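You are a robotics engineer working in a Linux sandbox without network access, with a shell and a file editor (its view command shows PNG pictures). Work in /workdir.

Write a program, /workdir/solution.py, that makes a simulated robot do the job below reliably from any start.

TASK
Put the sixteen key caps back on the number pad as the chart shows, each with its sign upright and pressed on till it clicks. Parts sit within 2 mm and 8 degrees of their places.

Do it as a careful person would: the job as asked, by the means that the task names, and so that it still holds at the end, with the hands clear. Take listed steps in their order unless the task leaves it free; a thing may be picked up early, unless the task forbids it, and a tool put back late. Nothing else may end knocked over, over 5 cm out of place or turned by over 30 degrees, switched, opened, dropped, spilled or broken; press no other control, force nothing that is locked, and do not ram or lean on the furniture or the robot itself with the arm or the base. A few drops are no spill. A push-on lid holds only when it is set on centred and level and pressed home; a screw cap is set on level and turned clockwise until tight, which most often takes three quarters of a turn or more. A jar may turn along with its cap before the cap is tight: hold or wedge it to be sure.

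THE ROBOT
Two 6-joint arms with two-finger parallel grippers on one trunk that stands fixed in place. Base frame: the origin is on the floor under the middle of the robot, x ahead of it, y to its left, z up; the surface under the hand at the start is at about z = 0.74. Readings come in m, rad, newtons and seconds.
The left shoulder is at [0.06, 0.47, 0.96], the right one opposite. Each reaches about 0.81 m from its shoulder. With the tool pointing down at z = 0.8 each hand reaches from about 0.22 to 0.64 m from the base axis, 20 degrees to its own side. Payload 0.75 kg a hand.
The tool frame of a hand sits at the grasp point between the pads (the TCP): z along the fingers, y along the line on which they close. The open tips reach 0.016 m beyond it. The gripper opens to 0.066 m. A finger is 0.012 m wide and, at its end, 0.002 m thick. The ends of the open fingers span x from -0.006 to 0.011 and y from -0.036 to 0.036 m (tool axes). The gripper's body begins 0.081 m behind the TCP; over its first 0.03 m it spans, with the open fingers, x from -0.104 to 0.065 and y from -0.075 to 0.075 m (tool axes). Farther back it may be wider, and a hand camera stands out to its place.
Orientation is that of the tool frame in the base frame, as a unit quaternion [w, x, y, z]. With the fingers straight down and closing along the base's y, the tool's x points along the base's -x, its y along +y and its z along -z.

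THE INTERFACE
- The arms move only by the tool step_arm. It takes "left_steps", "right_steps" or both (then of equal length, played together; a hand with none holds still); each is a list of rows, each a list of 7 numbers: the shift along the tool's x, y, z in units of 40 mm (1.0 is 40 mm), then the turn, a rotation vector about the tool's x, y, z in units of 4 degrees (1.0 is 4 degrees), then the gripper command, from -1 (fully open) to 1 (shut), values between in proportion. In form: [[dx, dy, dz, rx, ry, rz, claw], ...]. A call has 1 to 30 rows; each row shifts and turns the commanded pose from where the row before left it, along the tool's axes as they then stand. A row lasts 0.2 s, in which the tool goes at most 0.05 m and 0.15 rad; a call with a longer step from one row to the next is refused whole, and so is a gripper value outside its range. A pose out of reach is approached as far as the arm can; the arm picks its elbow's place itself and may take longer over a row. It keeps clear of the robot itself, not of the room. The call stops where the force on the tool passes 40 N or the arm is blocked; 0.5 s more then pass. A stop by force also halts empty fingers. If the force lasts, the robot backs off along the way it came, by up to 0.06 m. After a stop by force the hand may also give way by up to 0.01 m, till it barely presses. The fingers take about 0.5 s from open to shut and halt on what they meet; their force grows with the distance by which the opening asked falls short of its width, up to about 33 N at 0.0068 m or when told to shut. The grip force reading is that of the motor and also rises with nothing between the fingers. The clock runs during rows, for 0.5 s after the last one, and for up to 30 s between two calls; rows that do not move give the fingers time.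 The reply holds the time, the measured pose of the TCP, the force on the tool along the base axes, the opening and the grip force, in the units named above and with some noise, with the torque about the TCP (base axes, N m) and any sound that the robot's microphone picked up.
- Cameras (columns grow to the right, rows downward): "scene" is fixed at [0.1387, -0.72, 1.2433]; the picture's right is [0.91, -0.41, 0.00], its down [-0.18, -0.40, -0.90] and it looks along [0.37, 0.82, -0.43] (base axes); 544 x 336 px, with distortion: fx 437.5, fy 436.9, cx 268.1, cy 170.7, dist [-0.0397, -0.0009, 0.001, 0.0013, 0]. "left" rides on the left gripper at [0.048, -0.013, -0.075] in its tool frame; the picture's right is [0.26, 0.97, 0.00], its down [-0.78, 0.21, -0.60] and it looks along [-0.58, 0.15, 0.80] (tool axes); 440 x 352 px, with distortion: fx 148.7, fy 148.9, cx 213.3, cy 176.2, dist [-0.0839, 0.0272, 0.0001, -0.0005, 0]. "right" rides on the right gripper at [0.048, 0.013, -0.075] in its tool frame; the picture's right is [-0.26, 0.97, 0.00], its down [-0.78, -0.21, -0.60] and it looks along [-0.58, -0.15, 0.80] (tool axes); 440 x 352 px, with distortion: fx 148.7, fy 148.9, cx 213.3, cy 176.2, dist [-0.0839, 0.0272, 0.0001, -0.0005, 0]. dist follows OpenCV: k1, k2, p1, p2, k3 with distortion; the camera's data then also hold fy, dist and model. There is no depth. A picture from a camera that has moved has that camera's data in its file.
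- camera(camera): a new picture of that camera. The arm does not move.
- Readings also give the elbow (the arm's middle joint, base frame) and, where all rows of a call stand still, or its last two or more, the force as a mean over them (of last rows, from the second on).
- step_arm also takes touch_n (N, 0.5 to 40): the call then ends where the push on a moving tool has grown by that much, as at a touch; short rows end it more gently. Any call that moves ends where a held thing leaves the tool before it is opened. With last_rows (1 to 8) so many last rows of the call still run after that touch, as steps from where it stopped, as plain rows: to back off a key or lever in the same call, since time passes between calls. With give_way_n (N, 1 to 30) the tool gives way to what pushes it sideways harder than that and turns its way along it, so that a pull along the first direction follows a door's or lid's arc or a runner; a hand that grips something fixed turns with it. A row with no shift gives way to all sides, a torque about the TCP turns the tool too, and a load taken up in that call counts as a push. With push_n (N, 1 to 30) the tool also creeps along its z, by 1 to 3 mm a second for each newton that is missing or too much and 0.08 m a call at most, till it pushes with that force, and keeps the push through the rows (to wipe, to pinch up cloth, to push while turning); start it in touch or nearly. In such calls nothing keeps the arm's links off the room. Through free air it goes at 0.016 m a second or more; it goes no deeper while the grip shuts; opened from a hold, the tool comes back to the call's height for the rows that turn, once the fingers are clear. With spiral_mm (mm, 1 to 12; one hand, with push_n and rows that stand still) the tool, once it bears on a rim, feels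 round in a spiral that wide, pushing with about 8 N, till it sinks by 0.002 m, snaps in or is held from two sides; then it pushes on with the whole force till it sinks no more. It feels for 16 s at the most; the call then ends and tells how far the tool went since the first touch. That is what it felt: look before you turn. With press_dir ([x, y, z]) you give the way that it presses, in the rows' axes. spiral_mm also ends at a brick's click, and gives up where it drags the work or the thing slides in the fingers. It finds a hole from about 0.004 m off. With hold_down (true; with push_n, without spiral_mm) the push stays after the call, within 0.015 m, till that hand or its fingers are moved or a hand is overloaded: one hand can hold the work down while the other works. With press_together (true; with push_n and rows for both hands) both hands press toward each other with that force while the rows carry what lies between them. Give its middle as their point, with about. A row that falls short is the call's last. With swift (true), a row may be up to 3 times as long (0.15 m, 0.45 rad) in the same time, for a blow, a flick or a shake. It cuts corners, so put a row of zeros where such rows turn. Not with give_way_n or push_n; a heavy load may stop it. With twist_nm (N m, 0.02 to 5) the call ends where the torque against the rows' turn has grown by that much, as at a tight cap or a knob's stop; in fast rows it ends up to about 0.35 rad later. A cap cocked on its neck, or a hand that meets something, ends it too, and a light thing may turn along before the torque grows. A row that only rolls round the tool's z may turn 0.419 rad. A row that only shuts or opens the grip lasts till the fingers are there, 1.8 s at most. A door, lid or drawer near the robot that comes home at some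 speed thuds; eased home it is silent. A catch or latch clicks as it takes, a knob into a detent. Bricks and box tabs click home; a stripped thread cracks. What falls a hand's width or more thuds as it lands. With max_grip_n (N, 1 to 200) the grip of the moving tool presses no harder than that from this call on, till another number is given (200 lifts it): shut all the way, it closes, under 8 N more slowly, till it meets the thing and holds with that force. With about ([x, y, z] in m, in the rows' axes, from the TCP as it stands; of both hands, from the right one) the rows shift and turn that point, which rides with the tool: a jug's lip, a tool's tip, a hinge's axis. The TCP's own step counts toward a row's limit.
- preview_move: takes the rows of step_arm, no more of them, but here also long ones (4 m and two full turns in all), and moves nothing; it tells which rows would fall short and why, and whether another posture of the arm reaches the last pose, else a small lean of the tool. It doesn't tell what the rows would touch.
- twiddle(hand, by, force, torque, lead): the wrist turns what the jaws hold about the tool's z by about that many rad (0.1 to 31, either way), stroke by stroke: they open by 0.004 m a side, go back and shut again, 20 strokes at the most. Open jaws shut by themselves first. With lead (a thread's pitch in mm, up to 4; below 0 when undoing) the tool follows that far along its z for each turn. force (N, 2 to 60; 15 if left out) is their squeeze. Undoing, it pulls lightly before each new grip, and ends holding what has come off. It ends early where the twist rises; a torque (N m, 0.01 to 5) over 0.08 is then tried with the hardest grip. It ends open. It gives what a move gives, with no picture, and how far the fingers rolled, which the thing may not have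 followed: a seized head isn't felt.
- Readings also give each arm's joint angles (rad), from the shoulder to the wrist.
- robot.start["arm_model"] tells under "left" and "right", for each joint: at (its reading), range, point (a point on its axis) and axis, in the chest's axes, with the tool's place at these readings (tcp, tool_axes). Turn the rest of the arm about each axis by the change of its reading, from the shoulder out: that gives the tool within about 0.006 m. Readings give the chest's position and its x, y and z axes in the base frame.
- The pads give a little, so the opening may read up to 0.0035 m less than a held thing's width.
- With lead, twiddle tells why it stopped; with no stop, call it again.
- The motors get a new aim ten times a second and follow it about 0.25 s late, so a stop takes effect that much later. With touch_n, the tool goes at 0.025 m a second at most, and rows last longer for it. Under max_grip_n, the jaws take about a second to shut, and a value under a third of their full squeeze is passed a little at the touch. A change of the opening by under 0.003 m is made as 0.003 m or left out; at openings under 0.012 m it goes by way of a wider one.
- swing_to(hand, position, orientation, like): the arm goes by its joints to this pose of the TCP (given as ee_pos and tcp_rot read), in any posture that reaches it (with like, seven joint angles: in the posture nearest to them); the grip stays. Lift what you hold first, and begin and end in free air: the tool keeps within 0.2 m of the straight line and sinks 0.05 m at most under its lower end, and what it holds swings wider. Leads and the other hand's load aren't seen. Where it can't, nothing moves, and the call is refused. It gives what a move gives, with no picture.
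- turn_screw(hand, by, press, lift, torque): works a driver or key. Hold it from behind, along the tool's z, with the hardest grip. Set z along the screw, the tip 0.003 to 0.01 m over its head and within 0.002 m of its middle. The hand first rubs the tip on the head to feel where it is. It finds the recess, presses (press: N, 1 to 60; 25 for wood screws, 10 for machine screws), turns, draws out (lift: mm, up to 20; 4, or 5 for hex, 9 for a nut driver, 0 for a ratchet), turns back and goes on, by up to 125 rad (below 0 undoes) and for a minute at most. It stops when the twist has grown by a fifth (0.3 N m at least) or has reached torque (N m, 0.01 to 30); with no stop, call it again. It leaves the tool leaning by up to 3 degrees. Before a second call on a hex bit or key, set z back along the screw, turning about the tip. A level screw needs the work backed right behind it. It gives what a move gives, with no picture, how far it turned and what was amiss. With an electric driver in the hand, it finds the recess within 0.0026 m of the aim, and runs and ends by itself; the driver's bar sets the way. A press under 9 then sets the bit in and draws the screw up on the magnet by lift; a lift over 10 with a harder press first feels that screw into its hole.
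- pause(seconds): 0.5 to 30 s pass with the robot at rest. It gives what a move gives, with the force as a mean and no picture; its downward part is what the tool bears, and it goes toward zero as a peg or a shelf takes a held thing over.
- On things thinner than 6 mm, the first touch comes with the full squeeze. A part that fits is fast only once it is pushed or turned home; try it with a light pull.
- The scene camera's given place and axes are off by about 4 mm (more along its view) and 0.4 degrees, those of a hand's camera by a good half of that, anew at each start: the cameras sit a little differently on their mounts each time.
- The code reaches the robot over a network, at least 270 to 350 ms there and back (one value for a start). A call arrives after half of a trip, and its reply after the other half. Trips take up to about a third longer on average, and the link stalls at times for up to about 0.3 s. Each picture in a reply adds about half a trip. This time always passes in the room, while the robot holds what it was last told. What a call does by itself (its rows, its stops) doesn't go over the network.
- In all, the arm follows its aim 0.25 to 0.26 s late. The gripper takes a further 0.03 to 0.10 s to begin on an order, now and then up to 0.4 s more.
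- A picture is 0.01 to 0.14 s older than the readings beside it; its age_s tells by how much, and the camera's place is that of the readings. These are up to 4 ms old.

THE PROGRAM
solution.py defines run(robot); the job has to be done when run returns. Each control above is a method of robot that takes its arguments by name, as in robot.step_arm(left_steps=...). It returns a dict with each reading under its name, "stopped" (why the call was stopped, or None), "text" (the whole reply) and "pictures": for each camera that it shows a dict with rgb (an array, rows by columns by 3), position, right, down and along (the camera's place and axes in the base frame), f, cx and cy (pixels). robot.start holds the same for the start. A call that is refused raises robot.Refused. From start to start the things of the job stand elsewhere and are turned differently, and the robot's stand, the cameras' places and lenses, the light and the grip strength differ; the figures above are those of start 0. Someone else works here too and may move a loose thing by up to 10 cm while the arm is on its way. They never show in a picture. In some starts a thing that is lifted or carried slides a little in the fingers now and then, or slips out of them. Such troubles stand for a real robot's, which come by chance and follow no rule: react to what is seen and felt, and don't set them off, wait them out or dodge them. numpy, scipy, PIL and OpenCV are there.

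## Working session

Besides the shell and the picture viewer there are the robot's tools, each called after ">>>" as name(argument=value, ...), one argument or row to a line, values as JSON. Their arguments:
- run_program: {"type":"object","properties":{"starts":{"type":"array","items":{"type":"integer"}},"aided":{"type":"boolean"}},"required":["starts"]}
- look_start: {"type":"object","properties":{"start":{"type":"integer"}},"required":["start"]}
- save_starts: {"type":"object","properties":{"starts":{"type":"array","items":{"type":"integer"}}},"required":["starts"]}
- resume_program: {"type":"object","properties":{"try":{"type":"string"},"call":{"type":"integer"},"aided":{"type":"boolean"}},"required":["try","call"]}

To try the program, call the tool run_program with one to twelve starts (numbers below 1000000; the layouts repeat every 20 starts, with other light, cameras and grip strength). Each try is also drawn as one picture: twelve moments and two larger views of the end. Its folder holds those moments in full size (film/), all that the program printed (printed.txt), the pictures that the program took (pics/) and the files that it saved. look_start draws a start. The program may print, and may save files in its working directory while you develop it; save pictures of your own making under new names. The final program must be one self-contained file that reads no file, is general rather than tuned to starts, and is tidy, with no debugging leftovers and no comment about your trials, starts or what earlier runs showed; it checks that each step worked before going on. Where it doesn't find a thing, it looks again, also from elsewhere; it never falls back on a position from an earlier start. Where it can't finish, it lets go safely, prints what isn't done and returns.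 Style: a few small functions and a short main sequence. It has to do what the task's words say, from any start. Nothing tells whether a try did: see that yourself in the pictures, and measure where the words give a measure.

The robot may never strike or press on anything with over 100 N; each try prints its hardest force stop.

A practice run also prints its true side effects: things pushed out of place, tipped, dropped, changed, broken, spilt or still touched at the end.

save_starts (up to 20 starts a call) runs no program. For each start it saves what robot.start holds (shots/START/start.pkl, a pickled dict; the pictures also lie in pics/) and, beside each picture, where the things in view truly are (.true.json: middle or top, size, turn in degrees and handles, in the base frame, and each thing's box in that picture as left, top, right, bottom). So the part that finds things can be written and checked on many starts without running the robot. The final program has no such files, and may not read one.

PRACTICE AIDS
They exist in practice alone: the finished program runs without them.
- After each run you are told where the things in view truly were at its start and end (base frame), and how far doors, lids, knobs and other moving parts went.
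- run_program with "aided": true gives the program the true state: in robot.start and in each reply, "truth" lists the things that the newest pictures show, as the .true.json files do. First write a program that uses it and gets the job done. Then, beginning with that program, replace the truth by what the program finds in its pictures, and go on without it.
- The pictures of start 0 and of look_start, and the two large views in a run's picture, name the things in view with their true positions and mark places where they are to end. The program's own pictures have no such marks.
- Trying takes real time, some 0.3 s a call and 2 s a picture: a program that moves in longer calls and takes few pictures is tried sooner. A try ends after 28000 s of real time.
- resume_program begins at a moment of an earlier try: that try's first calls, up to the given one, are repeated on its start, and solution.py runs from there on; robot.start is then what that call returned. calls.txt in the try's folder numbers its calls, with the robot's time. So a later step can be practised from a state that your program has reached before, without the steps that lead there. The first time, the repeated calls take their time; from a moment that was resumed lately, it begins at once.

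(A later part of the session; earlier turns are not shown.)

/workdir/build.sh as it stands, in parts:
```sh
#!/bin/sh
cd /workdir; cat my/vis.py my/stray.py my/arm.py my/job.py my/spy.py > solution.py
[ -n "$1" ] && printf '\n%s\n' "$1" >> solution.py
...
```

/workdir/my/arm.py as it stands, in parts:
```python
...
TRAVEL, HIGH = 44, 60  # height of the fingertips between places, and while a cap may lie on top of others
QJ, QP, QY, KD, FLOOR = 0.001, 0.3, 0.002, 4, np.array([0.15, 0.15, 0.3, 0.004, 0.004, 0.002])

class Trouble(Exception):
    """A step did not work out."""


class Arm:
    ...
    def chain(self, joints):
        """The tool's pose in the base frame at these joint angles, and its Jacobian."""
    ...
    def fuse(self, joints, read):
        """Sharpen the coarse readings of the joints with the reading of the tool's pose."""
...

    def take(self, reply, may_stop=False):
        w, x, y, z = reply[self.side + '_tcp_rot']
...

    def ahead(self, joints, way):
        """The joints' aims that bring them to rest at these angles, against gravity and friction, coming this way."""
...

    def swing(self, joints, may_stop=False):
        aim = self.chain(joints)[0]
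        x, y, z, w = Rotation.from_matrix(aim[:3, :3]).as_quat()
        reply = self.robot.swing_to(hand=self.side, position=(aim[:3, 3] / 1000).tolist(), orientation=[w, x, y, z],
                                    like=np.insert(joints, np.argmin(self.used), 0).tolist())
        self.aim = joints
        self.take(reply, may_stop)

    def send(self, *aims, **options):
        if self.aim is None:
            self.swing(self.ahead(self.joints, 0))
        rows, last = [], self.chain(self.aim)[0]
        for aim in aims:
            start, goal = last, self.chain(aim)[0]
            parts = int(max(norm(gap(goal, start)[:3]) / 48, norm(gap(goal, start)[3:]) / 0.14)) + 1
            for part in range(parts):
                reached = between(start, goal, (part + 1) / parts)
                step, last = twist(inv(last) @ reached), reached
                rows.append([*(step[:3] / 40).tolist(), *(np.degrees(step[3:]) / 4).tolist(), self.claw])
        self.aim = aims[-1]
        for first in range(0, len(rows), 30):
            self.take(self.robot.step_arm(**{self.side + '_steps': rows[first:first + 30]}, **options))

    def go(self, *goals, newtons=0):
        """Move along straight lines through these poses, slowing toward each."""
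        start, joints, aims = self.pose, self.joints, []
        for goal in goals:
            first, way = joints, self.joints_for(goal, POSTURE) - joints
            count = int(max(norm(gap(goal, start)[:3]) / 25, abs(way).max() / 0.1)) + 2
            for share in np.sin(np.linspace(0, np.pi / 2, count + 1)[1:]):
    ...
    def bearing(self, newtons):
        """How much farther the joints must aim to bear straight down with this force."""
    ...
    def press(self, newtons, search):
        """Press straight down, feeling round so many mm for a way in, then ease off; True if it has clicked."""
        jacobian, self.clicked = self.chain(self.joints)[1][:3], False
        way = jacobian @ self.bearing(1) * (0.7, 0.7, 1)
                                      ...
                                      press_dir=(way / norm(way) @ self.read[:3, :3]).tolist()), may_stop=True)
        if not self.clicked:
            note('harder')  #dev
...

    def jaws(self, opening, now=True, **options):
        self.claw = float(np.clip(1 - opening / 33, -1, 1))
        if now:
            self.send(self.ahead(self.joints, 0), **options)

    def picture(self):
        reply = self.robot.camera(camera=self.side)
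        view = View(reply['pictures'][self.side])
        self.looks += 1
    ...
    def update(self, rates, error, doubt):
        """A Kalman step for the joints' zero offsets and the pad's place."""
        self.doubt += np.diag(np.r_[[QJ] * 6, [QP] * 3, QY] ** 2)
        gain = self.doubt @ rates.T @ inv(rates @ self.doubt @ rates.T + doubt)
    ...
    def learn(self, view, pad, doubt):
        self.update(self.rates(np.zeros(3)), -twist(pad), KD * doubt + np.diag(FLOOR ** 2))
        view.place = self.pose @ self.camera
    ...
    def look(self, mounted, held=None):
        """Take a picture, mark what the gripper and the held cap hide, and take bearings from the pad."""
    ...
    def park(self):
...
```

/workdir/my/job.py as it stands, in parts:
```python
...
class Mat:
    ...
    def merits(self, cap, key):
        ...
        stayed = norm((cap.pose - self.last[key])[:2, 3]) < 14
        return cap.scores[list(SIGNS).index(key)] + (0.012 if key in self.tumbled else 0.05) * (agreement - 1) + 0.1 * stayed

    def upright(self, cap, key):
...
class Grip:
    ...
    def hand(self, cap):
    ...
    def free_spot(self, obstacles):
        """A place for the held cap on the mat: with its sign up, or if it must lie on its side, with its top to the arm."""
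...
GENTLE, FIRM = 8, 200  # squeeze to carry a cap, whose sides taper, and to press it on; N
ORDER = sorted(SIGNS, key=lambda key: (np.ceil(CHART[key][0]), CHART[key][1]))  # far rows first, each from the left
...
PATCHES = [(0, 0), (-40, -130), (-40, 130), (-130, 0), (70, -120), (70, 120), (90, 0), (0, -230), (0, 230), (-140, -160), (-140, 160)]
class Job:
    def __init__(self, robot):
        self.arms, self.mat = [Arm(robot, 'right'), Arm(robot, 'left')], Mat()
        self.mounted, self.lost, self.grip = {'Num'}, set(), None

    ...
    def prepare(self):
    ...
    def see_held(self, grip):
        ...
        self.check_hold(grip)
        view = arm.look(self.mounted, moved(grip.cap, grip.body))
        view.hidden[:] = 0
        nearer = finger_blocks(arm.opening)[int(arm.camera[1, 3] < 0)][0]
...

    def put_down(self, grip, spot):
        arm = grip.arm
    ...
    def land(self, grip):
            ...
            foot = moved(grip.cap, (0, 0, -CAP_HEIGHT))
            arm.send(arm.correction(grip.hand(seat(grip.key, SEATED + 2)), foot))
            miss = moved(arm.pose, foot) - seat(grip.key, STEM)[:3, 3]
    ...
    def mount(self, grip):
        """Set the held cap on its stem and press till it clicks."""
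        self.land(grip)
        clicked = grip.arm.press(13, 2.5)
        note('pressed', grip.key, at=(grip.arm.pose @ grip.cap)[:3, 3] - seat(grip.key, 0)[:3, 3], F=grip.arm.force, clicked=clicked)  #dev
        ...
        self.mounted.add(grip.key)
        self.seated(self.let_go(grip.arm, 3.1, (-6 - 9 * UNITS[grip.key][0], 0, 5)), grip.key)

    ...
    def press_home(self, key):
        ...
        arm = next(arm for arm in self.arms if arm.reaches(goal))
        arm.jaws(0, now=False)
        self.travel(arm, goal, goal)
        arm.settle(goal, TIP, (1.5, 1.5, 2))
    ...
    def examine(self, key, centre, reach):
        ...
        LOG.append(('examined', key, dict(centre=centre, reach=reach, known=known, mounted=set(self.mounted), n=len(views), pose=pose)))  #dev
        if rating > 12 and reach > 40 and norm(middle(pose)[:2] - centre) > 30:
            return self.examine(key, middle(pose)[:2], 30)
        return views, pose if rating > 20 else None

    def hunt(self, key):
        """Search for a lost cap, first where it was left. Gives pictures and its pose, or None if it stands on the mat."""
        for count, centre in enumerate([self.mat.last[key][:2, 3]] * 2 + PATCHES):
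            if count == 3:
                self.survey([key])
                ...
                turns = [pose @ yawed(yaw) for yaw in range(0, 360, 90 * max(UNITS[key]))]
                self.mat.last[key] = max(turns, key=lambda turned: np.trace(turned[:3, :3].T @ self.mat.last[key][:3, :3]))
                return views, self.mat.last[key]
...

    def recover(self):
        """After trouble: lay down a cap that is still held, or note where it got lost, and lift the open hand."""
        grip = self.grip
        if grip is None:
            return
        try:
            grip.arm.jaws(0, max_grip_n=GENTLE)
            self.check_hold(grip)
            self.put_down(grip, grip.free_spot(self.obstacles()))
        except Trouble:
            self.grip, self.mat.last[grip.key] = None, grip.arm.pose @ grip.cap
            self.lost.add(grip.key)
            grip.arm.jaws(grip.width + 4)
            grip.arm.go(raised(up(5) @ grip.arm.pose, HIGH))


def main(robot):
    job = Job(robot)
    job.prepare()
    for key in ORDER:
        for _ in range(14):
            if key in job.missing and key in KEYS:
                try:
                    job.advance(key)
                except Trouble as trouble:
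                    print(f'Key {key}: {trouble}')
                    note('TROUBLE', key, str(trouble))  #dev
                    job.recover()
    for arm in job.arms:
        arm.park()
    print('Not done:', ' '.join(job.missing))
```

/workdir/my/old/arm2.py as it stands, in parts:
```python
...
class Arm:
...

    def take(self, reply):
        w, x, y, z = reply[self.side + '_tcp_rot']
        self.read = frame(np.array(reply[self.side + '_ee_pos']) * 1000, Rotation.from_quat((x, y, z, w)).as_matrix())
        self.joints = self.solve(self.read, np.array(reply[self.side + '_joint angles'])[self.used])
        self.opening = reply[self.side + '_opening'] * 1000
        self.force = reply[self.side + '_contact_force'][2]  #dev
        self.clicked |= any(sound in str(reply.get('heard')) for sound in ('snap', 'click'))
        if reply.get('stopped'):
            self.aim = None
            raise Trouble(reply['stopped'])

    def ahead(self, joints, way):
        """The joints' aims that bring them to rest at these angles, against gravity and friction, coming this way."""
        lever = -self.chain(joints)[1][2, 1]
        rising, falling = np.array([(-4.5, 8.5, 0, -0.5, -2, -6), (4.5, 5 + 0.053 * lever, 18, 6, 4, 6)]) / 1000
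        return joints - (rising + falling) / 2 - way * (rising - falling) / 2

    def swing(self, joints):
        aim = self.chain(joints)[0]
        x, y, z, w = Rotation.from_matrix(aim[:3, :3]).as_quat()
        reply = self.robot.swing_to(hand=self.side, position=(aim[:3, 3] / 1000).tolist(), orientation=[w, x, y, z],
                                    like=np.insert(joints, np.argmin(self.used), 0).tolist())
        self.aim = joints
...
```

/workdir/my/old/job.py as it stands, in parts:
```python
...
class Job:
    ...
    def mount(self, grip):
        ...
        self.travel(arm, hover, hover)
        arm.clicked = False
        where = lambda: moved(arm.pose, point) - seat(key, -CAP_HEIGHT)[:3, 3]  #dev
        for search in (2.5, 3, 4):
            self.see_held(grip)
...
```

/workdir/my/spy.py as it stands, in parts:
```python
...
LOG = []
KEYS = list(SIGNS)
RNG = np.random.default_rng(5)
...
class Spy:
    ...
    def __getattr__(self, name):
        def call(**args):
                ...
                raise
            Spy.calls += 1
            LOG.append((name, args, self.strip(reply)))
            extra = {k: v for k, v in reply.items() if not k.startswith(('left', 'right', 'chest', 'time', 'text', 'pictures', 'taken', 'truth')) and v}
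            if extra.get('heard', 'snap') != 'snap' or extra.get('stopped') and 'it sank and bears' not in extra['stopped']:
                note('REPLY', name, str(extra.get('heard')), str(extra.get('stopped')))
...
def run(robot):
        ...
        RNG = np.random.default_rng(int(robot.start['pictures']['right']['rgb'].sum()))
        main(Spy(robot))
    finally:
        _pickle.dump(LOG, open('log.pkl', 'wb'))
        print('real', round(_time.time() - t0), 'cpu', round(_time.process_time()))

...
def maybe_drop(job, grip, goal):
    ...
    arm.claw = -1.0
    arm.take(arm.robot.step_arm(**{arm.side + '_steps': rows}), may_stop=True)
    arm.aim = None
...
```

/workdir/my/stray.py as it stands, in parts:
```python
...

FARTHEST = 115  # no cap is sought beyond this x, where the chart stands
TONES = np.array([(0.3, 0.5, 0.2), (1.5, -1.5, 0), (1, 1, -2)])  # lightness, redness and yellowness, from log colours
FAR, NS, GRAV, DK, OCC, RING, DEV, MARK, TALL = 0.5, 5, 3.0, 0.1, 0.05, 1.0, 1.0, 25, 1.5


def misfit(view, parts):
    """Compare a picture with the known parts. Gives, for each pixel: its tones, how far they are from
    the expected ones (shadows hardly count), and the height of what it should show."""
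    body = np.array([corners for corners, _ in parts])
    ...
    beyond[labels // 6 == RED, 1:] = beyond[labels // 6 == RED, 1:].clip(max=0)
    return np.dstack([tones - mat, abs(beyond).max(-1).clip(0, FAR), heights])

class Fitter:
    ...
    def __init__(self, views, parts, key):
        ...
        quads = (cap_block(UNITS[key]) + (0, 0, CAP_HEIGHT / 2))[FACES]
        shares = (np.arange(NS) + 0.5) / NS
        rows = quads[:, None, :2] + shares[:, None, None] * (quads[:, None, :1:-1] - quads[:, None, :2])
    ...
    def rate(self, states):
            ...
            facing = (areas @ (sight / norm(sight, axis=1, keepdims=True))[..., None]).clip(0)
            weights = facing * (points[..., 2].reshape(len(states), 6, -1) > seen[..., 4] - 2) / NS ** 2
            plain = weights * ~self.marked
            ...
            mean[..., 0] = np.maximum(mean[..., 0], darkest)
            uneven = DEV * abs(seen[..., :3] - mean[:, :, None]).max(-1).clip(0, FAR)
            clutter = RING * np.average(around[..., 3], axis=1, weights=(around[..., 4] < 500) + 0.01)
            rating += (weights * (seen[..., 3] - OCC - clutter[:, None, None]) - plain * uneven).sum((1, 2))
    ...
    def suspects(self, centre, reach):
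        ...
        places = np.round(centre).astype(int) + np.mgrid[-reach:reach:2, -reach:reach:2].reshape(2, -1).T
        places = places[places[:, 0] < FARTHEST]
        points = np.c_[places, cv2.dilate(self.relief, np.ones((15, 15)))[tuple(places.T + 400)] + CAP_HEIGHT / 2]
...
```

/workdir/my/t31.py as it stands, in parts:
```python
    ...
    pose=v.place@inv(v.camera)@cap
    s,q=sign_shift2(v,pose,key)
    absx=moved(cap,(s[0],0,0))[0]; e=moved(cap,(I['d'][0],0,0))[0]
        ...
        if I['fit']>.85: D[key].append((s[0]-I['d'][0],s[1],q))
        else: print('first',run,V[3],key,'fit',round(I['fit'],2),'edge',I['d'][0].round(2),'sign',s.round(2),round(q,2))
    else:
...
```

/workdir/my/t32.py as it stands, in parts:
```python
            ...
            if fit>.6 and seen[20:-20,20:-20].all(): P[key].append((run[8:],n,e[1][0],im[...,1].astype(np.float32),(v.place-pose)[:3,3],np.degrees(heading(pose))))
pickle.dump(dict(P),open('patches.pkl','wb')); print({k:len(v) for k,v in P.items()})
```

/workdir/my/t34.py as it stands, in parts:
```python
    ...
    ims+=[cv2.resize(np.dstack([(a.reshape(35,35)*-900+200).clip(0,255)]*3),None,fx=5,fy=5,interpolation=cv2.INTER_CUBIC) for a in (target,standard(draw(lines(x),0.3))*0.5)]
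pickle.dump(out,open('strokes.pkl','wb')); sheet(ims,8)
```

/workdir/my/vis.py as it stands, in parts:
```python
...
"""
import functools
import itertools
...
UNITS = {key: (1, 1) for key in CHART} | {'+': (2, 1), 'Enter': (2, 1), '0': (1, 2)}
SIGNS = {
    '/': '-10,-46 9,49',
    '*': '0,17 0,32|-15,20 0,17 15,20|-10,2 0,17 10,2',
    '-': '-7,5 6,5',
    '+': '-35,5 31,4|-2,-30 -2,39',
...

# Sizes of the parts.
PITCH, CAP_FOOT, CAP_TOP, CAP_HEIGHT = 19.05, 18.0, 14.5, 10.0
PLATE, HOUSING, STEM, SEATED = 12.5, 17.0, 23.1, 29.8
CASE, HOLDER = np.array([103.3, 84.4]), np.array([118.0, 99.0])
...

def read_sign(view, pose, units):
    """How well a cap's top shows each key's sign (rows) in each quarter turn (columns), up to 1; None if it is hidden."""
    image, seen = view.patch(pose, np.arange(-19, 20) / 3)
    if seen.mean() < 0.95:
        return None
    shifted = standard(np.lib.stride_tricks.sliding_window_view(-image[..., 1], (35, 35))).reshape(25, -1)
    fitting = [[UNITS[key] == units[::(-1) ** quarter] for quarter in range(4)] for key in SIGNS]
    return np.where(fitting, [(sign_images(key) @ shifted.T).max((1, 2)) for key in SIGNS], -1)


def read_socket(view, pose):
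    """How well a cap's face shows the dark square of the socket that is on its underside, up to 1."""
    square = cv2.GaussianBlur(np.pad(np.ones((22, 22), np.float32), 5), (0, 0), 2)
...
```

View /workdir/my/a.png

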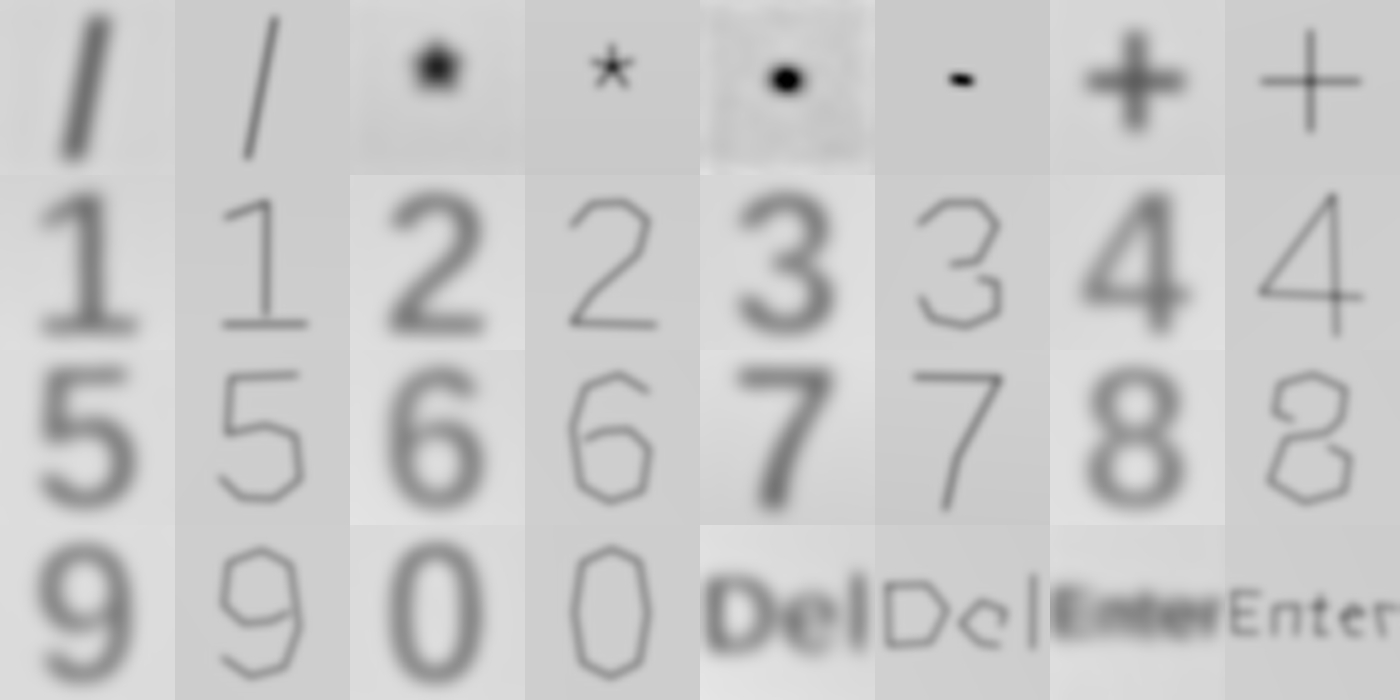

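```bash
cd /workdir/my; python - <<'E'
import pickle
S=pickle.load(open('strokes.pkl','rb'))
S['-']='-7,5 6,5'; S['/']='-10,-47 10,47'; S['0']='0,42 -19,33 -25,0 -19,-33 0,-42 19,-33 25,0 19,33 0,42'; S['+']='-33,4 33,4|0,-30 0,38'
s=open('vis.py').read()
a=s.index("SIGNS = {"); b=s.index("\n\n# Sizes of the parts")
def line(k):
    v=S[k]
    if len(v)>120:
        i=v.index('|',60)+1; return "    %r: %r\n             %r"%(k,v[:i],v[i:])
    return "    %r: %r"%(k,v)
order=['/','*','-','+','1','2','3','4','5','6','7','8','9','0','Del','Enter']
s=s[:a]+"SIGNS = {\n"+",\n".join(map(line,order))+"}"+s[b:]
old=s[s.index("def read_sign("):s.index("def read_socket(")]
new='''def read_sign(view, pose, units):
    """How well a cap's top shows each key's sign (rows) in each quarter turn (columns), up to 1; None if it is hidden."""
    image, seen = view.patch(pose, np.arange(-19, 20) / 3)
    if seen.mean() < 0.95:
        return None
    shifted = standard(np.lib.stride_tricks.sliding_window_view(-image[..., 1], (35, 35))).reshape(25, -1)
    off_centre = OFF * (np.mgrid[-2:3, -2:3] ** 2).sum(0).ravel()
    fitting = [[UNITS[key] == units[::(-1) ** quarter] for quarter in range(4)] for key in SIGNS]
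    return np.where(fitting, [(sign_images(key) @ shifted.T - off_centre).max((1, 2)) for key in SIGNS], -1)


'''
s=s.replace(old,new).replace("# Sizes of the parts.","OFF = 0.015\n# Sizes of the parts.")
open('vis.py','w').write(s)
E
cat > t35.py <<'E'
from rep import *
P=pickle.load(open('patches.pkl','rb'))
class V:
    def __init__(s,a): s.a=a
    def patch(s,pose,span): a=s.a[22:-22:2,22:-22:2]; return np.dstack([a]*3),np.ones(a.shape,bool)
for OFF in (0,0.015,0.03):
    print('OFF',OFF)
    for i,key in enumerate(SIGNS):
        S=np.array([read_sign(V(p[3]),None,UNITS[key]) for p in P[key]]); o=S[:,i]
        others=np.delete(S,i,1).max((1,2))
        print(key.ljust(5),'score',np.percentile(o[:,0],(0,10,50)).round(2),'flip',np.percentile(o[:,0]-o[:,2],(0,10,50)).round(3)*100,'quarter',np.percentile(o[:,0]-np.maximum(o[:,1],o[:,3]),(0,10,50)).round(3)*100,'other',np.percentile(o[:,0]-others,(0,50)).round(2))
E
python t35.py
```

```text
OFF 0
/     score [0.95 0.97 0.98] flip [-0.2 -0.1  0.1] quarter [78.1 80.9 83.5] other [0.15 0.21]
*     score [0.96 0.97 0.98] flip [57.5 59.  67.5] quarter [25.  25.6 29.9] other [0.03 0.07]
-     score [0.66 0.77 0.89] flip [ 7.8 11.  14.1] quarter [2. 3. 5.] other [0.07 0.12]
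+     score [0.95 0.96 0.98] flip [3.1 3.9 5.9] quarter [195.3 196.  197.5] other [0.34 0.38]
1     score [0.93 0.95 0.98] flip [ 6.5  7.8 10.7] quarter [101.1 106.9 112. ] other [0.14 0.22]
2     score [0.94 0.96 0.98] flip [13.8 16.  19.6] quarter [105.8 107.9 111.6] other [0.13 0.19]
3     score [0.94 0.96 0.98] flip [25.8 29.  32. ] quarter [77.8 81.4 83.9] other [0.11 0.13]
4     score [0.93 0.94 0.97] flip [38.  42.3 48.4] quarter [31.7 33.  37.3] other [0.18 0.24]
5     score [0.93 0.96 0.98] flip [ 7.9  9.2 11.2] quarter [79.9 82.2 87.4] other [0.06 0.1 ]
6     score [0.95 0.97 0.98] flip [10.6 12.3 15.4] quarter [47.  53.6 61.4] other [-0.    0.02]
7     score [0.96 0.97 0.97] flip [17.7 22.5 26.4] quarter [104.6 106.3 108.5] other [0.11 0.17]
8     score [0.91 0.97 0.97] flip [1.9 3.2 4.8] quarter [41.8 48.4 55.1] other [0.04 0.08]
9     score [0.93 0.95 0.98] flip [ 9.1 12.3 16.9] quarter [47.8 55.  62.8] other [-0.01  0.02]
0     score [0.79 0.95 0.96] flip [0. 0. 0.] quarter [179.4 194.5 196.1] other [0.44 0.61]
Del   score [0.7  0.84 0.94] flip [ 7.8 11.9 18.2] quarter [64.3 78.5 93.4] other [0.12 0.22]
Enter score [0.92 0.93 0.97] flip [5.2 6.2 8.8] quarter [191.6 193.2 197.1] other [0.32 0.37]
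OFF 0.015
/     score [0.95 0.97 0.98] flip [-0.2 -0.1  0.1] quarter [78.1 80.9 83.5] other [0.15 0.21]
*     score [0.96 0.97 0.98] flip [57.5 59.  67.5] quarter [25.  25.6 29.9] other [0.03 0.07]
-     score [0.66 0.77 0.89] flip [ 7.8 11.  14.1] quarter [2. 3. 5.] other [0.07 0.12]
+     score [0.95 0.96 0.98] flip [3.1 3.9 5.9] quarter [195.3 196.  197.5] other [0.34 0.38]
1     score [0.93 0.95 0.98] flip [ 6.5  7.8 10.7] quarter [101.1 106.9 112. ] other [0.14 0.22]
2     score [0.94 0.96 0.98] flip [13.8 16.  19.6] quarter [105.8 107.9 111.6] other [0.13 0.19]
3     score [0.94 0.96 0.98] flip [25.8 29.  32. ] quarter [77.8 81.4 83.9] other [0.11 0.13]
4     score [0.93 0.94 0.97] flip [38.  42.3 48.4] quarter [31.7 33.  37.3] other [0.18 0.24]
5     score [0.93 0.96 0.98] flip [ 7.9  9.2 11.2] quarter [79.9 82.2 87.4] other [0.06 0.1 ]
6     score [0.95 0.97 0.98] flip [10.6 12.3 15.4] quarter [47.  53.6 61.4] other [-0.    0.02]
7     score [0.96 0.97 0.97] flip [17.7 22.5 26.4] quarter [104.6 106.3 108.5] other [0.11 0.17]
8     score [0.91 0.97 0.97] flip [1.9 3.2 4.8] quarter [41.8 48.4 55.1] other [0.04 0.08]
9     score [0.93 0.95 0.98] flip [ 9.1 12.3 16.9] quarter [47.8 55.  62.8] other [-0.01  0.02]
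0     score [0.79 0.95 0.96] flip [0. 0. 0.] quarter [179.4 194.5 196.1] other [0.44 0.61]
Del   score [0.7  0.84 0.94] flip [ 7.8 11.9 18.2] quarter [64.3 78.5 93.4] other [0.12 0.22]
Enter score [0.92 0.93 0.97] flip [5.2 6.2 8.8] quarter [191.6 193.2 197.1] other [0.32 0.37]
OFF 0.03
/     score [0.95 0.97 0.98] flip [-0.2 -0.1  0.1] quarter [78.1 80.9 83.5] other [0.15 0.21]
*     score [0.96 0.97 0.98] flip [57.5 59.  67.5] quarter [25.  25.6 29.9] other [0.03 0.07]
-     score [0.66 0.77 0.89] flip [ 7.8 11.  14.1] quarter [2. 3. 5.] other [0.07 0.12]
+     score [0.95 0.96 0.98] flip [3.1 3.9 5.9] quarter [195.3 196.  197.5] other [0.34 0.38]
1     score [0.93 0.95 0.98] flip [ 6.5  7.8 10.7] quarter [101.1 106.9 112. ] other [0.14 0.22]
2     score [0.94 0.96 0.98] flip [13.8 16.  19.6] quarter [105.8 107.9 111.6] other [0.13 0.19]
3     score [0.94 0.96 0.98] flip [25.8 29.  32. ] quarter [77.8 81.4 83.9] other [0.11 0.13]
4     score [0.93 0.94 0.97] flip [38.  42.3 48.4] quarter [31.7 33.  37.3] other [0.18 0.24]
5     score [0.93 0.96 0.98] flip [ 7.9  9.2 11.2] quarter [79.9 82.2 87.4] other [0.06 0.1 ]
6     score [0.95 0.97 0.98] flip [10.6 12.3 15.4] quarter [47.  53.6 61.4] other [-0.    0.02]
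7     score [0.96 0.97 0.97] flip [17.7 22.5 26.4] quarter [104.6 106.3 108.5] other [0.11 0.17]
8     score [0.91 0.97 0.97] flip [1.9 3.2 4.8] quarter [41.8 48.4 55.1] other [0.04 0.08]
9     score [0.93 0.95 0.98] flip [ 9.1 12.3 16.9] quarter [47.8 55.  62.8] other [-0.01  0.02]
0     score [0.79 0.95 0.96] flip [0. 0. 0.] quarter [179.4 194.5 196.1] other [0.44 0.61]
Del   score [0.7  0.84 0.94] flip [ 7.8 11.9 18.2] quarter [64.3 78.5 93.4] other [0.12 0.22]
Enter score [0.92 0.93 0.97] flip [5.2 6.2 8.8] quarter [191.6 193.2 197.1] other [0.32 0.37]
```

```bash
cd /workdir/my; python - <<'E'
s=open('vis.py').read()
s=s.replace("def read_socket(",'''def find_sign(view, pose, key):
    """How far ahead of this pose the picture has an upright cap's sign, and how well it shows there, up to 1."""
    image = -view.patch(pose, np.arange(-29, 30) / 3)[0][:, 10:-10, 1]
    sign = sign_images(key)[0, 1].reshape(35, 35).astype(np.float32)
    around = cv2.dilate((sign > 0.5 * sign.max()).astype(np.float32), np.ones((9, 9)))
    scores = cv2.resize(cv2.matchTemplate(image, sign, cv2.TM_CCOEFF_NORMED, mask=around), None, fx=3, fy=3, interpolation=cv2.INTER_CUBIC).max(1)
    return (len(scores) // 2 - scores.argmax()) / 9, scores.max()


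def read_socket(''')
open('vis.py','w').write(s)
s=open('t31.py').read()
s=s.replace("s,q=sign_shift2(v,pose,key)","s,q=find_sign(v,pose,key); s=np.array([s,0])").replace("else: print('first'","elif abs(s[0])>1.4 or q<.7: print('first'").replace("q<.6","q<.7")
open('t31.py','w').write(s)
E
python t31.py; python - <<'E'
import re,glob,numpy as np
R=[]
for f in sorted(glob.glob('/workdir/runs/015_*/notes.txt')+glob.glob('/workdir/runs/026_start[34578]/notes.txt')):
    L=open(f).read().split('\n')
    for i,l in enumerate(L):
        m=re.match(r'\[(\d+)\] land (\S+) at=\[(.*)\]',l)
        if m:
            h=re.search(r'held d=\[(.*)\] fit=(\S+)',L[i-1]); nxt=' '.join(L[i+1:i+4])
            p=re.search(r'pressed \S+ at=\[(.*?)\].*?clicked=(\w+)',nxt) if 'held' not in L[i+1] else None
            if h and float(h[2])>.85: R.append([*map(float,m[3].split()),*(map(float,p[1].split()) if p else [np.nan]*3),(p[2]=='True') if p else -1])
R=np.array(R); ok=R[:,6]==1
print(len(R),(R[:,6]==0).sum(),(R[:,6]==-1).sum())
print('land',np.percentile(R[ok,:3],(2,10,50,90,98),axis=0).round(2).T); print('pressed',np.percentile(R[ok,3:6],(2,10,50,90,98),axis=0).round(2).T); print(R[~ok].round(1))
E
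```

```text
first 015_start10 238 6 fit 0.4 edge -1.31 sign [2.89 0.  ] 0.9
hover 015_start11 81 - fit 0.97 edge 0.07 signmove 0.12 0.44
hover 015_start11 394 Enter fit 0.91 edge -0.21 signmove -0.09 0.64
hover 015_start12 105 - fit 1.0 edge 0.1 signmove -0.07 0.68
first 015_start12 350 3 fit 0.41 edge -0.01 sign [3.78 0.  ] 0.9
hover 015_start13 81 - fit 1.0 edge -0.12 signmove -0.11 0.48
first 015_start13 382 Del fit 0.35 edge -0.0 sign [2.44 0.  ] 0.82
hover 015_start13 413 Enter fit 0.96 edge -0.22 signmove 0.08 0.62
hover 015_start14 77 - fit 1.0 edge 0.23 signmove -0.09 0.63
hover 015_start15 80 - fit 0.68 edge 1.26 signmove -0.11 0.66
hover 015_start16 77 - fit 0.93 edge 0.46 signmove -0.02 0.63
hover 015_start17 75 - fit 0.69 edge 1.45 signmove 0.17 0.36
first 015_start17 387 Enter fit 0.71 edge -0.63 sign [-0.89  0.  ] 0.57
hover 015_start17 389 Enter fit 0.91 edge -0.11 signmove 0.03 0.54
hover 015_start18 87 - fit 0.7 edge -0.08 signmove -0.04 0.64
first 015_start18 474 Enter fit 0.83 edge 0.85 sign [0.44 0.  ] 0.66
hover 015_start18 476 Enter fit 0.81 edge -0.2 signmove -0.02 0.69
hover 015_start18 494 Enter fit 0.77 edge -0.13 signmove 0.12 0.67
hover 015_start18 517 Enter fit 0.83 edge -0.97 signmove 0.05 0.64
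hover 015_start19 76 - fit 0.68 edge 0.63 signmove -0.05 0.49
hover 015_start20 85 - fit 0.67 edge 1.23 signmove 0.07 0.69
first 015_start20 328 2 fit 0.65 edge 0.76 sign [2.11 0.  ] 0.88
hover 015_start9 85 - fit 0.67 edge 1.36 signmove -0.02 0.55
first 015_start9 520 Enter fit 0.84 edge 0.14 sign [0. 0.] 0.67
hover 026_start3 70 / fit 0.77 edge -0.93 signmove -0.67 0.91
hover 026_start3 141 - fit 1.0 edge -0.04 signmove -0.06 0.52
first 026_start3 1544 Enter fit 0.82 edge -0.77 sign [-1.  0.] 0.63
hover 026_start3 1547 Enter fit 0.95 edge -0.06 signmove -0.02 0.57
hover 026_start4 1098 - fit 1.0 edge -0.04 signmove -0.04 0.59
first 026_start4 1427 3 fit 0.78 edge -0.99 sign [-1.78  0.  ] 0.93
hover 026_start5 148 - fit 0.62 edge 0.43 signmove -0.12 0.64
hover 026_start5 153 - fit 0.62 edge 0.52 signmove -0.04 0.68
hover 026_start5 324 - fit 0.67 edge 0.98 signmove -0.27 0.6
hover 026_start7 173 - fit 0.72 edge -0.2 signmove -0.45 0.62
hover 026_start7 571 2 fit 0.67 edge 1.61 signmove -0.78 0.9
hover 026_start7 891 Enter fit 1.0 edge -0.18 signmove -0.07 0.69
hover 026_start8 155 - fit 0.68 edge 1.84 signmove 0.03 0.62
hover 026_start8 612 Enter fit 0.98 edge -0.16 signmove 0.04 0.68
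/     29 sign-edge x [-1.35 -1.12 -0.8  -0.53 -0.44] y [0. 0. 0.] q [0.75 0.88] | move [-0.22 -0.16  0.09]
*     16 sign-edge x [-0.9  -0.8  -0.57 -0.4  -0.25] y [0. 0. 0.] q [0.91 0.95] | move [-0.17 -0.07  0.02]
-     19 sign-edge x [-1.13 -0.81 -0.55 -0.37 -0.18] y [0. 0. 0.] q [0.57 0.75] | move [-0.14 -0.05  0.09]
+     29 sign-edge x [-0.5  -0.36 -0.18 -0.1   0.01] y [0. 0. 0.] q [0.81 0.89] | move [-0.09 -0.02  0.04]
1     17 sign-edge x [-0.83 -0.76 -0.6  -0.48 -0.35] y [0. 0. 0.] q [0.84 0.89] | move [-0.04  0.03  0.13]
2     14 sign-edge x [-0.66 -0.59 -0.49 -0.35 -0.31] y [0. 0. 0.] q [0.86 0.9 ] | move [-0.16  0.01  0.08]
3     20 sign-edge x [-0.81 -0.73 -0.49 -0.35 -0.29] y [0. 0. 0.] q [0.86 0.9 ] | move [-0.05  0.02  0.13]
4     13 sign-edge x [-0.95 -0.82 -0.65 -0.42 -0.35] y [0. 0. 0.] q [0.82 0.89] | move [-0.04  0.02  0.13]
5     30 sign-edge x [-0.73 -0.53 -0.38 -0.23 -0.16] y [0. 0. 0.] q [0.88 0.92] | move [-0.11 -0.07  0.02]
6     17 sign-edge x [-0.84 -0.62 -0.5  -0.32 -0.24] y [0. 0. 0.] q [0.82 0.9 ] | move [-0.05  0.02  0.07]
7     17 sign-edge x [-0.8  -0.7  -0.4  -0.23 -0.13] y [0. 0. 0.] q [0.88 0.93] | move [-0.06  0.05  0.14]
8     31 sign-edge x [-0.78 -0.64 -0.41 -0.24 -0.2 ] y [0. 0. 0.] q [0.85 0.9 ] | move [-0.14 -0.05  0.01]
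9     30 sign-edge x [-0.74 -0.58 -0.41 -0.25 -0.06] y [0. 0. 0.] q [0.88 0.93] | move [-0.11 -0.06  0.  ]
0     21 sign-edge x [-0.53 -0.51 -0.38 -0.17 -0.04] y [0. 0. 0.] q [0.91 0.96] | move [-0.11 -0.06  0.03]
Del   28 sign-edge x [-0.9  -0.75 -0.5  -0.33 -0.21] y [0. 0. 0.] q [0.7  0.81] | move [-0.09 -0.01  0.05]
Enter 17 sign-edge x [-0.51 -0.46 -0.34 -0.26 -0.04] y [0. 0. 0.] q [0.68 0.77] | move [-0.03  0.06  0.11]
245 4 27
land [[-2.700e-01  6.000e-02  4.900e-01  1.100e+00  1.410e+00]
 [-6.800e-01 -4.500e-01  2.000e-02  1.020e+00  1.530e+00]
 [ 3.046e+01  3.089e+01  3.206e+01  3.367e+01  3.433e+01]]
pressed [[-0.61 -0.27  0.31  0.92  1.3 ]
 [-1.07 -0.74 -0.22  0.49  0.82]
 [28.61 29.22 29.96 30.78 31.17]]
[[ 1.9  1.2 34.   nan  nan  nan -1. ]
 [ 0.6 -0.  31.7  1.5  0.1 29.8  0. ]
 [ 1.8  1.9 33.8  nan  nan  nan -1. ]
 [ 1.8  1.3 33.7  nan  nan  nan -1. ]
 [ 0.8  0.6 33.7 -0.6 -1.1 30.6  0. ]
 [ 1.   0.2 32.8  1.8  0.2 30.5  0. ]
 [ 1.3  0.2 32.7  1.6  0.1 31.3  0. ]
 [ 1.7  1.1 32.8  nan  nan  nan -1. ]
 [ 2.   1.3 33.2  nan  nan  nan -1. ]
 [ 3.4  0.2 35.7  nan  nan  nan -1. ]
 [ 4.1 -0.6 35.5  nan  nan  nan -1. ]
 [ 3.3 -0.  36.4  nan  nan  nan -1. ]
 [ 3.3  2.8 40.6  nan  nan  nan -1. ]
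 [ 3.4  2.5 40.9  nan  nan  nan -1. ]
 [ 3.3  2.8 40.5  nan  nan  nan -1. ]
 [ 2.7  2.2 40.9  nan  nan  nan -1. ]
 [ 2.1  3.  40.1  nan  nan  nan -1. ]
 [ 3.3  2.4 40.2  nan  nan  nan -1. ]
 [ 2.9  2.7 40.4  nan  nan  nan -1. ]
 [ 2.2  1.8 40.3  nan  nan  nan -1. ]
 [ 3.9  2.5 39.7  nan  nan  nan -1. ]
 [ 1.5  1.6 39.8  nan  nan  nan -1. ]
 [ 1.3  1.9 39.8  nan  nan  nan -1. ]
 [ 2.   2.2 39.7  nan  nan  nan -1. ]
 [ 1.6  1.6 34.7  nan  nan  nan -1. ]
 [ 2.   1.6 34.9  nan  nan  nan -1. ]
 [ 0.2  2.5 35.5  nan  nan  nan -1. ]
 [ 1.6  1.3 34.2  nan  nan  nan -1. ]
 [ 1.1  0.7 35.4  nan  nan  nan -1. ]
 [-0.8  4.2 35.   nan  nan  nan -1. ]
 [ 1.9  2.6 35.   nan  nan  nan -1. ]]
```

```bash
cd /workdir/my; python - <<'E'
def sub(s,a,b,n=1):
    assert s.count(a)>=1,a
    assert n==0 or s.count(a)==n,(a,s.count(a))
    return s.replace(a,b)
def span(s,a,b): return s[s.index(a):s.index(b,s.index(a))]
# ---- vis
s=open('vis.py').read()
s=sub(s,"OFF = 0.015\n",""); s=sub(s,"OFF * (","0.015 * (")
open('vis.py','w').write(s)
# ---- stray
s=open('stray.py').read()
s=sub(s,span(s,"FARTHEST =","\n\ndef misfit"),"""TONES = np.array([(0.3, 0.5, 0.2), (1.5, -1.5, 0), (1, 1, -2)])  # lightness, redness and yellowness, from log colours
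UNLIKE = 0.5  # tones that differ by this much are wholly unlike
FARTHEST = 115  # no cap is sought beyond this x, where the chart stands
""")
s=sub(s,"*= DK","*= 0.1"); s=sub(s,"clip(0, FAR)","clip(0, UNLIKE)",2)
s=sub(s,"(np.arange(NS) + 0.5) / NS","np.linspace(0.1, 0.9, 5)"); s=sub(s,"/ NS ** 2","/ seen.shape[2]")
s=sub(s,"DEV * abs","abs"); s=sub(s,"RING * np.average","0.05 + np.average"); s=sub(s," - OCC - "," - ")
s=sub(s,"TALL *","1.5 *"); s=sub(s,"GRAV *","3 *"); s=sub(s,"MARK *","25 *")
s=sub(s,"(shadows hardly count)","(shadows and the plate's gleam hardly count)")
s=sub(s,"places = places[places[:, 0] < FARTHEST]","places = places.clip(-380, (FARTHEST, 380))")
open('stray.py','w').write(s)
# ---- arm
s=open('arm.py').read()
s=sub(s,span(s,"QJ, QP","\n\nclass Trouble"),"""DRIFT = np.array([0.001] * 6 + [0.3, 0.3, 0.3, 0.002])  # how far the joints' zeros and the pad's place wander between looks
SHARPEST = np.array([0.15, 0.15, 0.3, 0.004, 0.004, 0.002])  # the most that one picture tells about the pad's pose
""")
s=sub(s,"np.diag(np.r_[[QJ] * 6, [QP] * 3, QY] ** 2)","np.diag(DRIFT ** 2)"); s=sub(s,"KD * doubt + np.diag(FLOOR ** 2)","4 * doubt + np.diag(SHARPEST ** 2)")
s=sub(s,span(s,"    def take(self","    def ahead"),'''    def take(self, reply):
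        w, x, y, z = reply[self.side + '_tcp_rot']
        self.read = frame(np.array(reply[self.side + '_ee_pos']) * 1000, Rotation.from_quat((x, y, z, w)).as_matrix())
        self.fuse(np.array(reply[self.side + '_joint angles'])[self.used], self.read)
        self.opening = reply[self.side + '_opening'] * 1000
        self.force = reply[self.side + '_contact_force'][2]  #dev
        self.clicked |= any(sound in str(reply.get('heard')) for sound in ('snap', 'click'))

    def move(self, control, may_stop=False, **arguments):
        """Call one of the robot's controls and take in its readings."""
        try:
            reply = control(**arguments)
        except self.robot.Refused as refusal:
            self.aim = None
            raise Trouble(f'a move was refused: {refusal}') from refusal
        self.take(reply)
        if reply['stopped']:
            self.aim = None
            if not may_stop:
                raise Trouble(reply['stopped'])

''')
s=sub(s,span(s,"    def swing(self","    def go(self"),'''    def swing(self, joints, may_stop=False):
        self.aim, goal = joints, self.chain(joints)[0]
        x, y, z, w = Rotation.from_matrix(goal[:3, :3]).as_quat()
        self.move(self.robot.swing_to, may_stop, hand=self.side, position=(goal[:3, 3] / 1000).tolist(), orientation=[w, x, y, z],
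                  like=np.insert(joints, np.argmin(self.used), 0).tolist())

    def rows(self, *aims):
        """The rows that lead from the joints' last aim through these aims."""
        if self.aim is None:
            self.swing(self.ahead(self.joints, 0))
        rows, last = [], self.chain(self.aim)[0]
        for aim in aims:
            start, goal = last, self.chain(aim)[0]
            parts = int(max(norm(gap(goal, start)[:3]) / 48, norm(gap(goal, start)[3:]) / 0.14)) + 1
            for part in range(parts):
                reached = between(start, goal, (part + 1) / parts)
                step, last = twist(inv(last) @ reached), reached
                rows.append([*(step[:3] / 40).tolist(), *(np.degrees(step[3:]) / 4).tolist(), self.claw])
        self.aim = aims[-1]
        return rows

    def play(self, rows, **options):
        for first in range(0, len(rows), 30):
            self.move(self.robot.step_arm, **{self.side + '_steps': rows[first:first + 30]}, **options)

    def send(self, *aims):
        self.play(self.rows(*aims))

''')
s=sub(s,span(s,"        jacobian, self.clicked =","        if not self.clicked"),'''        way = self.chain(self.joints)[1][:3] @ self.bearing(1) * (0.7, 0.7, 1)
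        self.play([[0] * 6 + [self.claw]] * 2, may_stop=True, push_n=newtons, spiral_mm=search,
                  press_dir=(way / norm(way) @ self.read[:3, :3]).tolist())
''')
s=sub(s,span(s,"    def jaws(self","    def picture"),'''    def jaws(self, opening, now=True, **options):
        """Set the fingers' opening: now, with the arm at rest, or along with the next move."""
        rows = self.rows(self.ahead(self.joints, 0)) if now else []
        self.claw = float(np.clip(1 - opening / 33, -1, 1))
        if now:
            self.play(rows + [[0] * 6 + [self.claw]], **options)

''')
open('arm.py','w').write(s)
# ---- job
s=open('job.py').read()
s=sub(s,"(0.012 if key in self.tumbled else 0.05)","(0.004 if key in self.tumbled else 0.02)")
s=sub(s,span(s,"        view = arm.look(self.mounted, moved(grip.cap","    def put_down"),'''        ahead, score = find_sign(arm.look(self.mounted, moved(grip.cap, grip.body)), arm.pose @ grip.cap, grip.key)
        note('held', ahead=ahead, score=score, opening=arm.opening)  #dev
        if score > 0.3:
            grip.cap = grip.cap @ frame((ahead, 0, 0))
            if abs(ahead) > 2:
                raise Trouble('the cap has shifted in the fingers')

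''').replace("find_sign(arm.look(self.mounted, moved(grip.cap, grip.body)), arm.pose","find_sign(view, arm.pose").replace("        ahead, score = find_sign","        view = arm.look(self.mounted, moved(grip.cap, grip.body))\n        ahead, score = find_sign")
s=sub(s,"grip.hand(seat(grip.key, SEATED + 2))","grip.hand(seat(grip.key, SEATED + 2) @ frame((-0.5, 0, 0)))")
s=sub(s,"        self.land(grip)\n","        grip.arm.clicked = False\n        self.land(grip)\n")
s=sub(s,"        arm.jaws(0, now=False)\n        self.travel(arm, goal, goal)","        arm.clicked = False\n        arm.jaws(0, now=False)\n        self.travel(arm, goal, goal)")
s=sub(s,"""        if rating > 12 and reach > 40 and norm(middle(pose)[:2] - centre) > 30:""","""        if rating > 6 and reach > 30 and (rating < 30 or norm(middle(pose)[:2] - centre) > 30):""")
s=sub(s,"pose if rating > 20 else None","pose if rating > 12 else None")
s=sub(s,"""enumerate([self.mat.last[key][:2, 3]] * 2 + PATCHES):
            if count == 3:""","""enumerate([self.mat.last[key][:2, 3], *PATCHES]):
            if count == 2:""")
s=sub(s,"np.trace(turned[:3, :3].T @ self.mat.last[key][:3, :3]))","(turned * self.mat.last[key])[:3, :3].sum(0) @ (*UNITS[key], 1))")
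s=s[:s.index("    def recover(self):")]+'''    def recover(self):
        """After trouble: lay down a cap that is still held, or note where it got lost, and lift the open hand."""
        grip = self.grip
        if grip is None:
            return
        try:
            grip.arm.jaws(0, max_grip_n=GENTLE)
            self.check_hold(grip)
            self.put_down(grip, grip.free_spot(self.obstacles()))
        except Trouble:
            self.grip, self.mat.last[grip.key] = None, grip.arm.pose @ grip.cap
            self.lost.add(grip.key)
            with contextlib.suppress(Trouble):
                grip.arm.jaws(grip.width + 4)
                grip.arm.go(raised(up(5) @ grip.arm.pose, HIGH))

    def work_on(self, key):
        """Go on with a key till its cap is on, or till the same trouble comes up a third time."""
        troubles = []
        for _ in range(14):
            if key in self.mounted or self.patience <= 0 or any(troubles.count(trouble) > 2 for trouble in troubles):
                return
            try:
                self.advance(key)
            except Trouble as trouble:
                print(f'Key {key}: {trouble}')
                note('TROUBLE', key, str(trouble))  #dev
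                troubles.append(str(trouble))
                self.patience -= str(trouble) != 'dropped on purpose'  #dev
                self.patience += 1  #dev
                self.patience -= 1
                self.recover()

    def inspect(self):
        """Look at the pad from several sides; gives the keys whose caps are not seen in place with their signs upright."""
        doubtful = [key for key in ORDER if key in self.mounted and key in SIGNS]
        for x, y in ((-45, 0), (-15, 20), (-15, -20), (-75, 0), (15, 0)):
            if doubtful and (view := self.peek(x, y, False)):
                doubtful = [key for key in doubtful if not self.seated(view, key)]
        return doubtful


def main(robot):
    job = Job(robot)
    try:
        job.prepare()
        for key in ORDER * 2:
            if key in KEYS:  #dev
                job.work_on(key)
        if doubtful := job.inspect():
            print('Clicked on, but not seen upright in place:', ' '.join(doubtful))
    except Trouble as trouble:
        print('Giving up:', trouble)
    for arm in job.arms:
        with contextlib.suppress(Trouble):
            arm.park()
    print('Not done: ' + ' '.join(job.missing) if job.missing else 'All sixteen caps have clicked on.')
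'''
s=sub(s,"self.mounted, self.lost, self.grip = {'Num'}, set(), None","self.mounted, self.lost, self.grip, self.patience = {'Num'}, set(), None, 20")
s=sub(s,"        self.seated(self.let_go(grip.arm, 3.1, (-6 - 9 * UNITS[grip.key][0], 0, 5)), grip.key)","        view = self.let_go(grip.arm, 3.1, (-6 - 9 * UNITS[grip.key][0], 0, 5))\n        self.seated(view, grip.key)  #dev")
s=sub(s,"if key in self.mounted and key in SIGNS]","if key in self.mounted]")
open('job.py','w').write(s)
s=open('vis.py').read(); s=sub(s,"import functools","import contextlib\nimport functools"); open('vis.py','w').write(s)
s=open('spy.py').read()
s=sub(s,"    arm.take(arm.robot.step_arm(**{arm.side + '_steps': rows}), may_stop=True)","    arm.play(rows, may_stop=True)")
s=sub(s,"            Spy.calls += 1\n","            Spy.calls += 1\n            if Spy.calls > BUDGET:\n                raise SystemExit('budget')\n")
s=sub(s,"KEYS = list(SIGNS)","KEYS, BUDGET = list(SIGNS), 1300")
s=sub(s,"        main(Spy(robot))\n    finally:","        main(Spy(robot))\n    except SystemExit as e:\n        print('STOPPED', e)\n    finally:")
open('spy.py','w').write(s)
E
cd /workdir; ./build.sh "DROP = 0.35; KEYS = ['/', '*', '-', '7', '8', '+', '0', 'Enter']"; python -m pyflakes solution.py 2>/dev/null | head; cd my; OMP_NUM_THREADS=1 python t28.py "" 026_start5_0277 026_start7_0722 026_start3_0642
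```

```text
026_start3_0642 Enter c=[ -90. -170.]/100 r=71 hit d=[-0.5 -0.4  0.2] dt=1 (true 99 z17) margin 99 10s
026_start5_0277 - c=[-29.   3.]/30 r=28 hit d=[ 1.8  1.3 -0.4] dt=-3 (true 35 z24) margin 9 10s
026_start7_0722 0 c=[ -90. -170.]/100 r=151 hit d=[ 0.5 -0.2  0.3] dt=2 (true 99 z8) margin 7 10s
```

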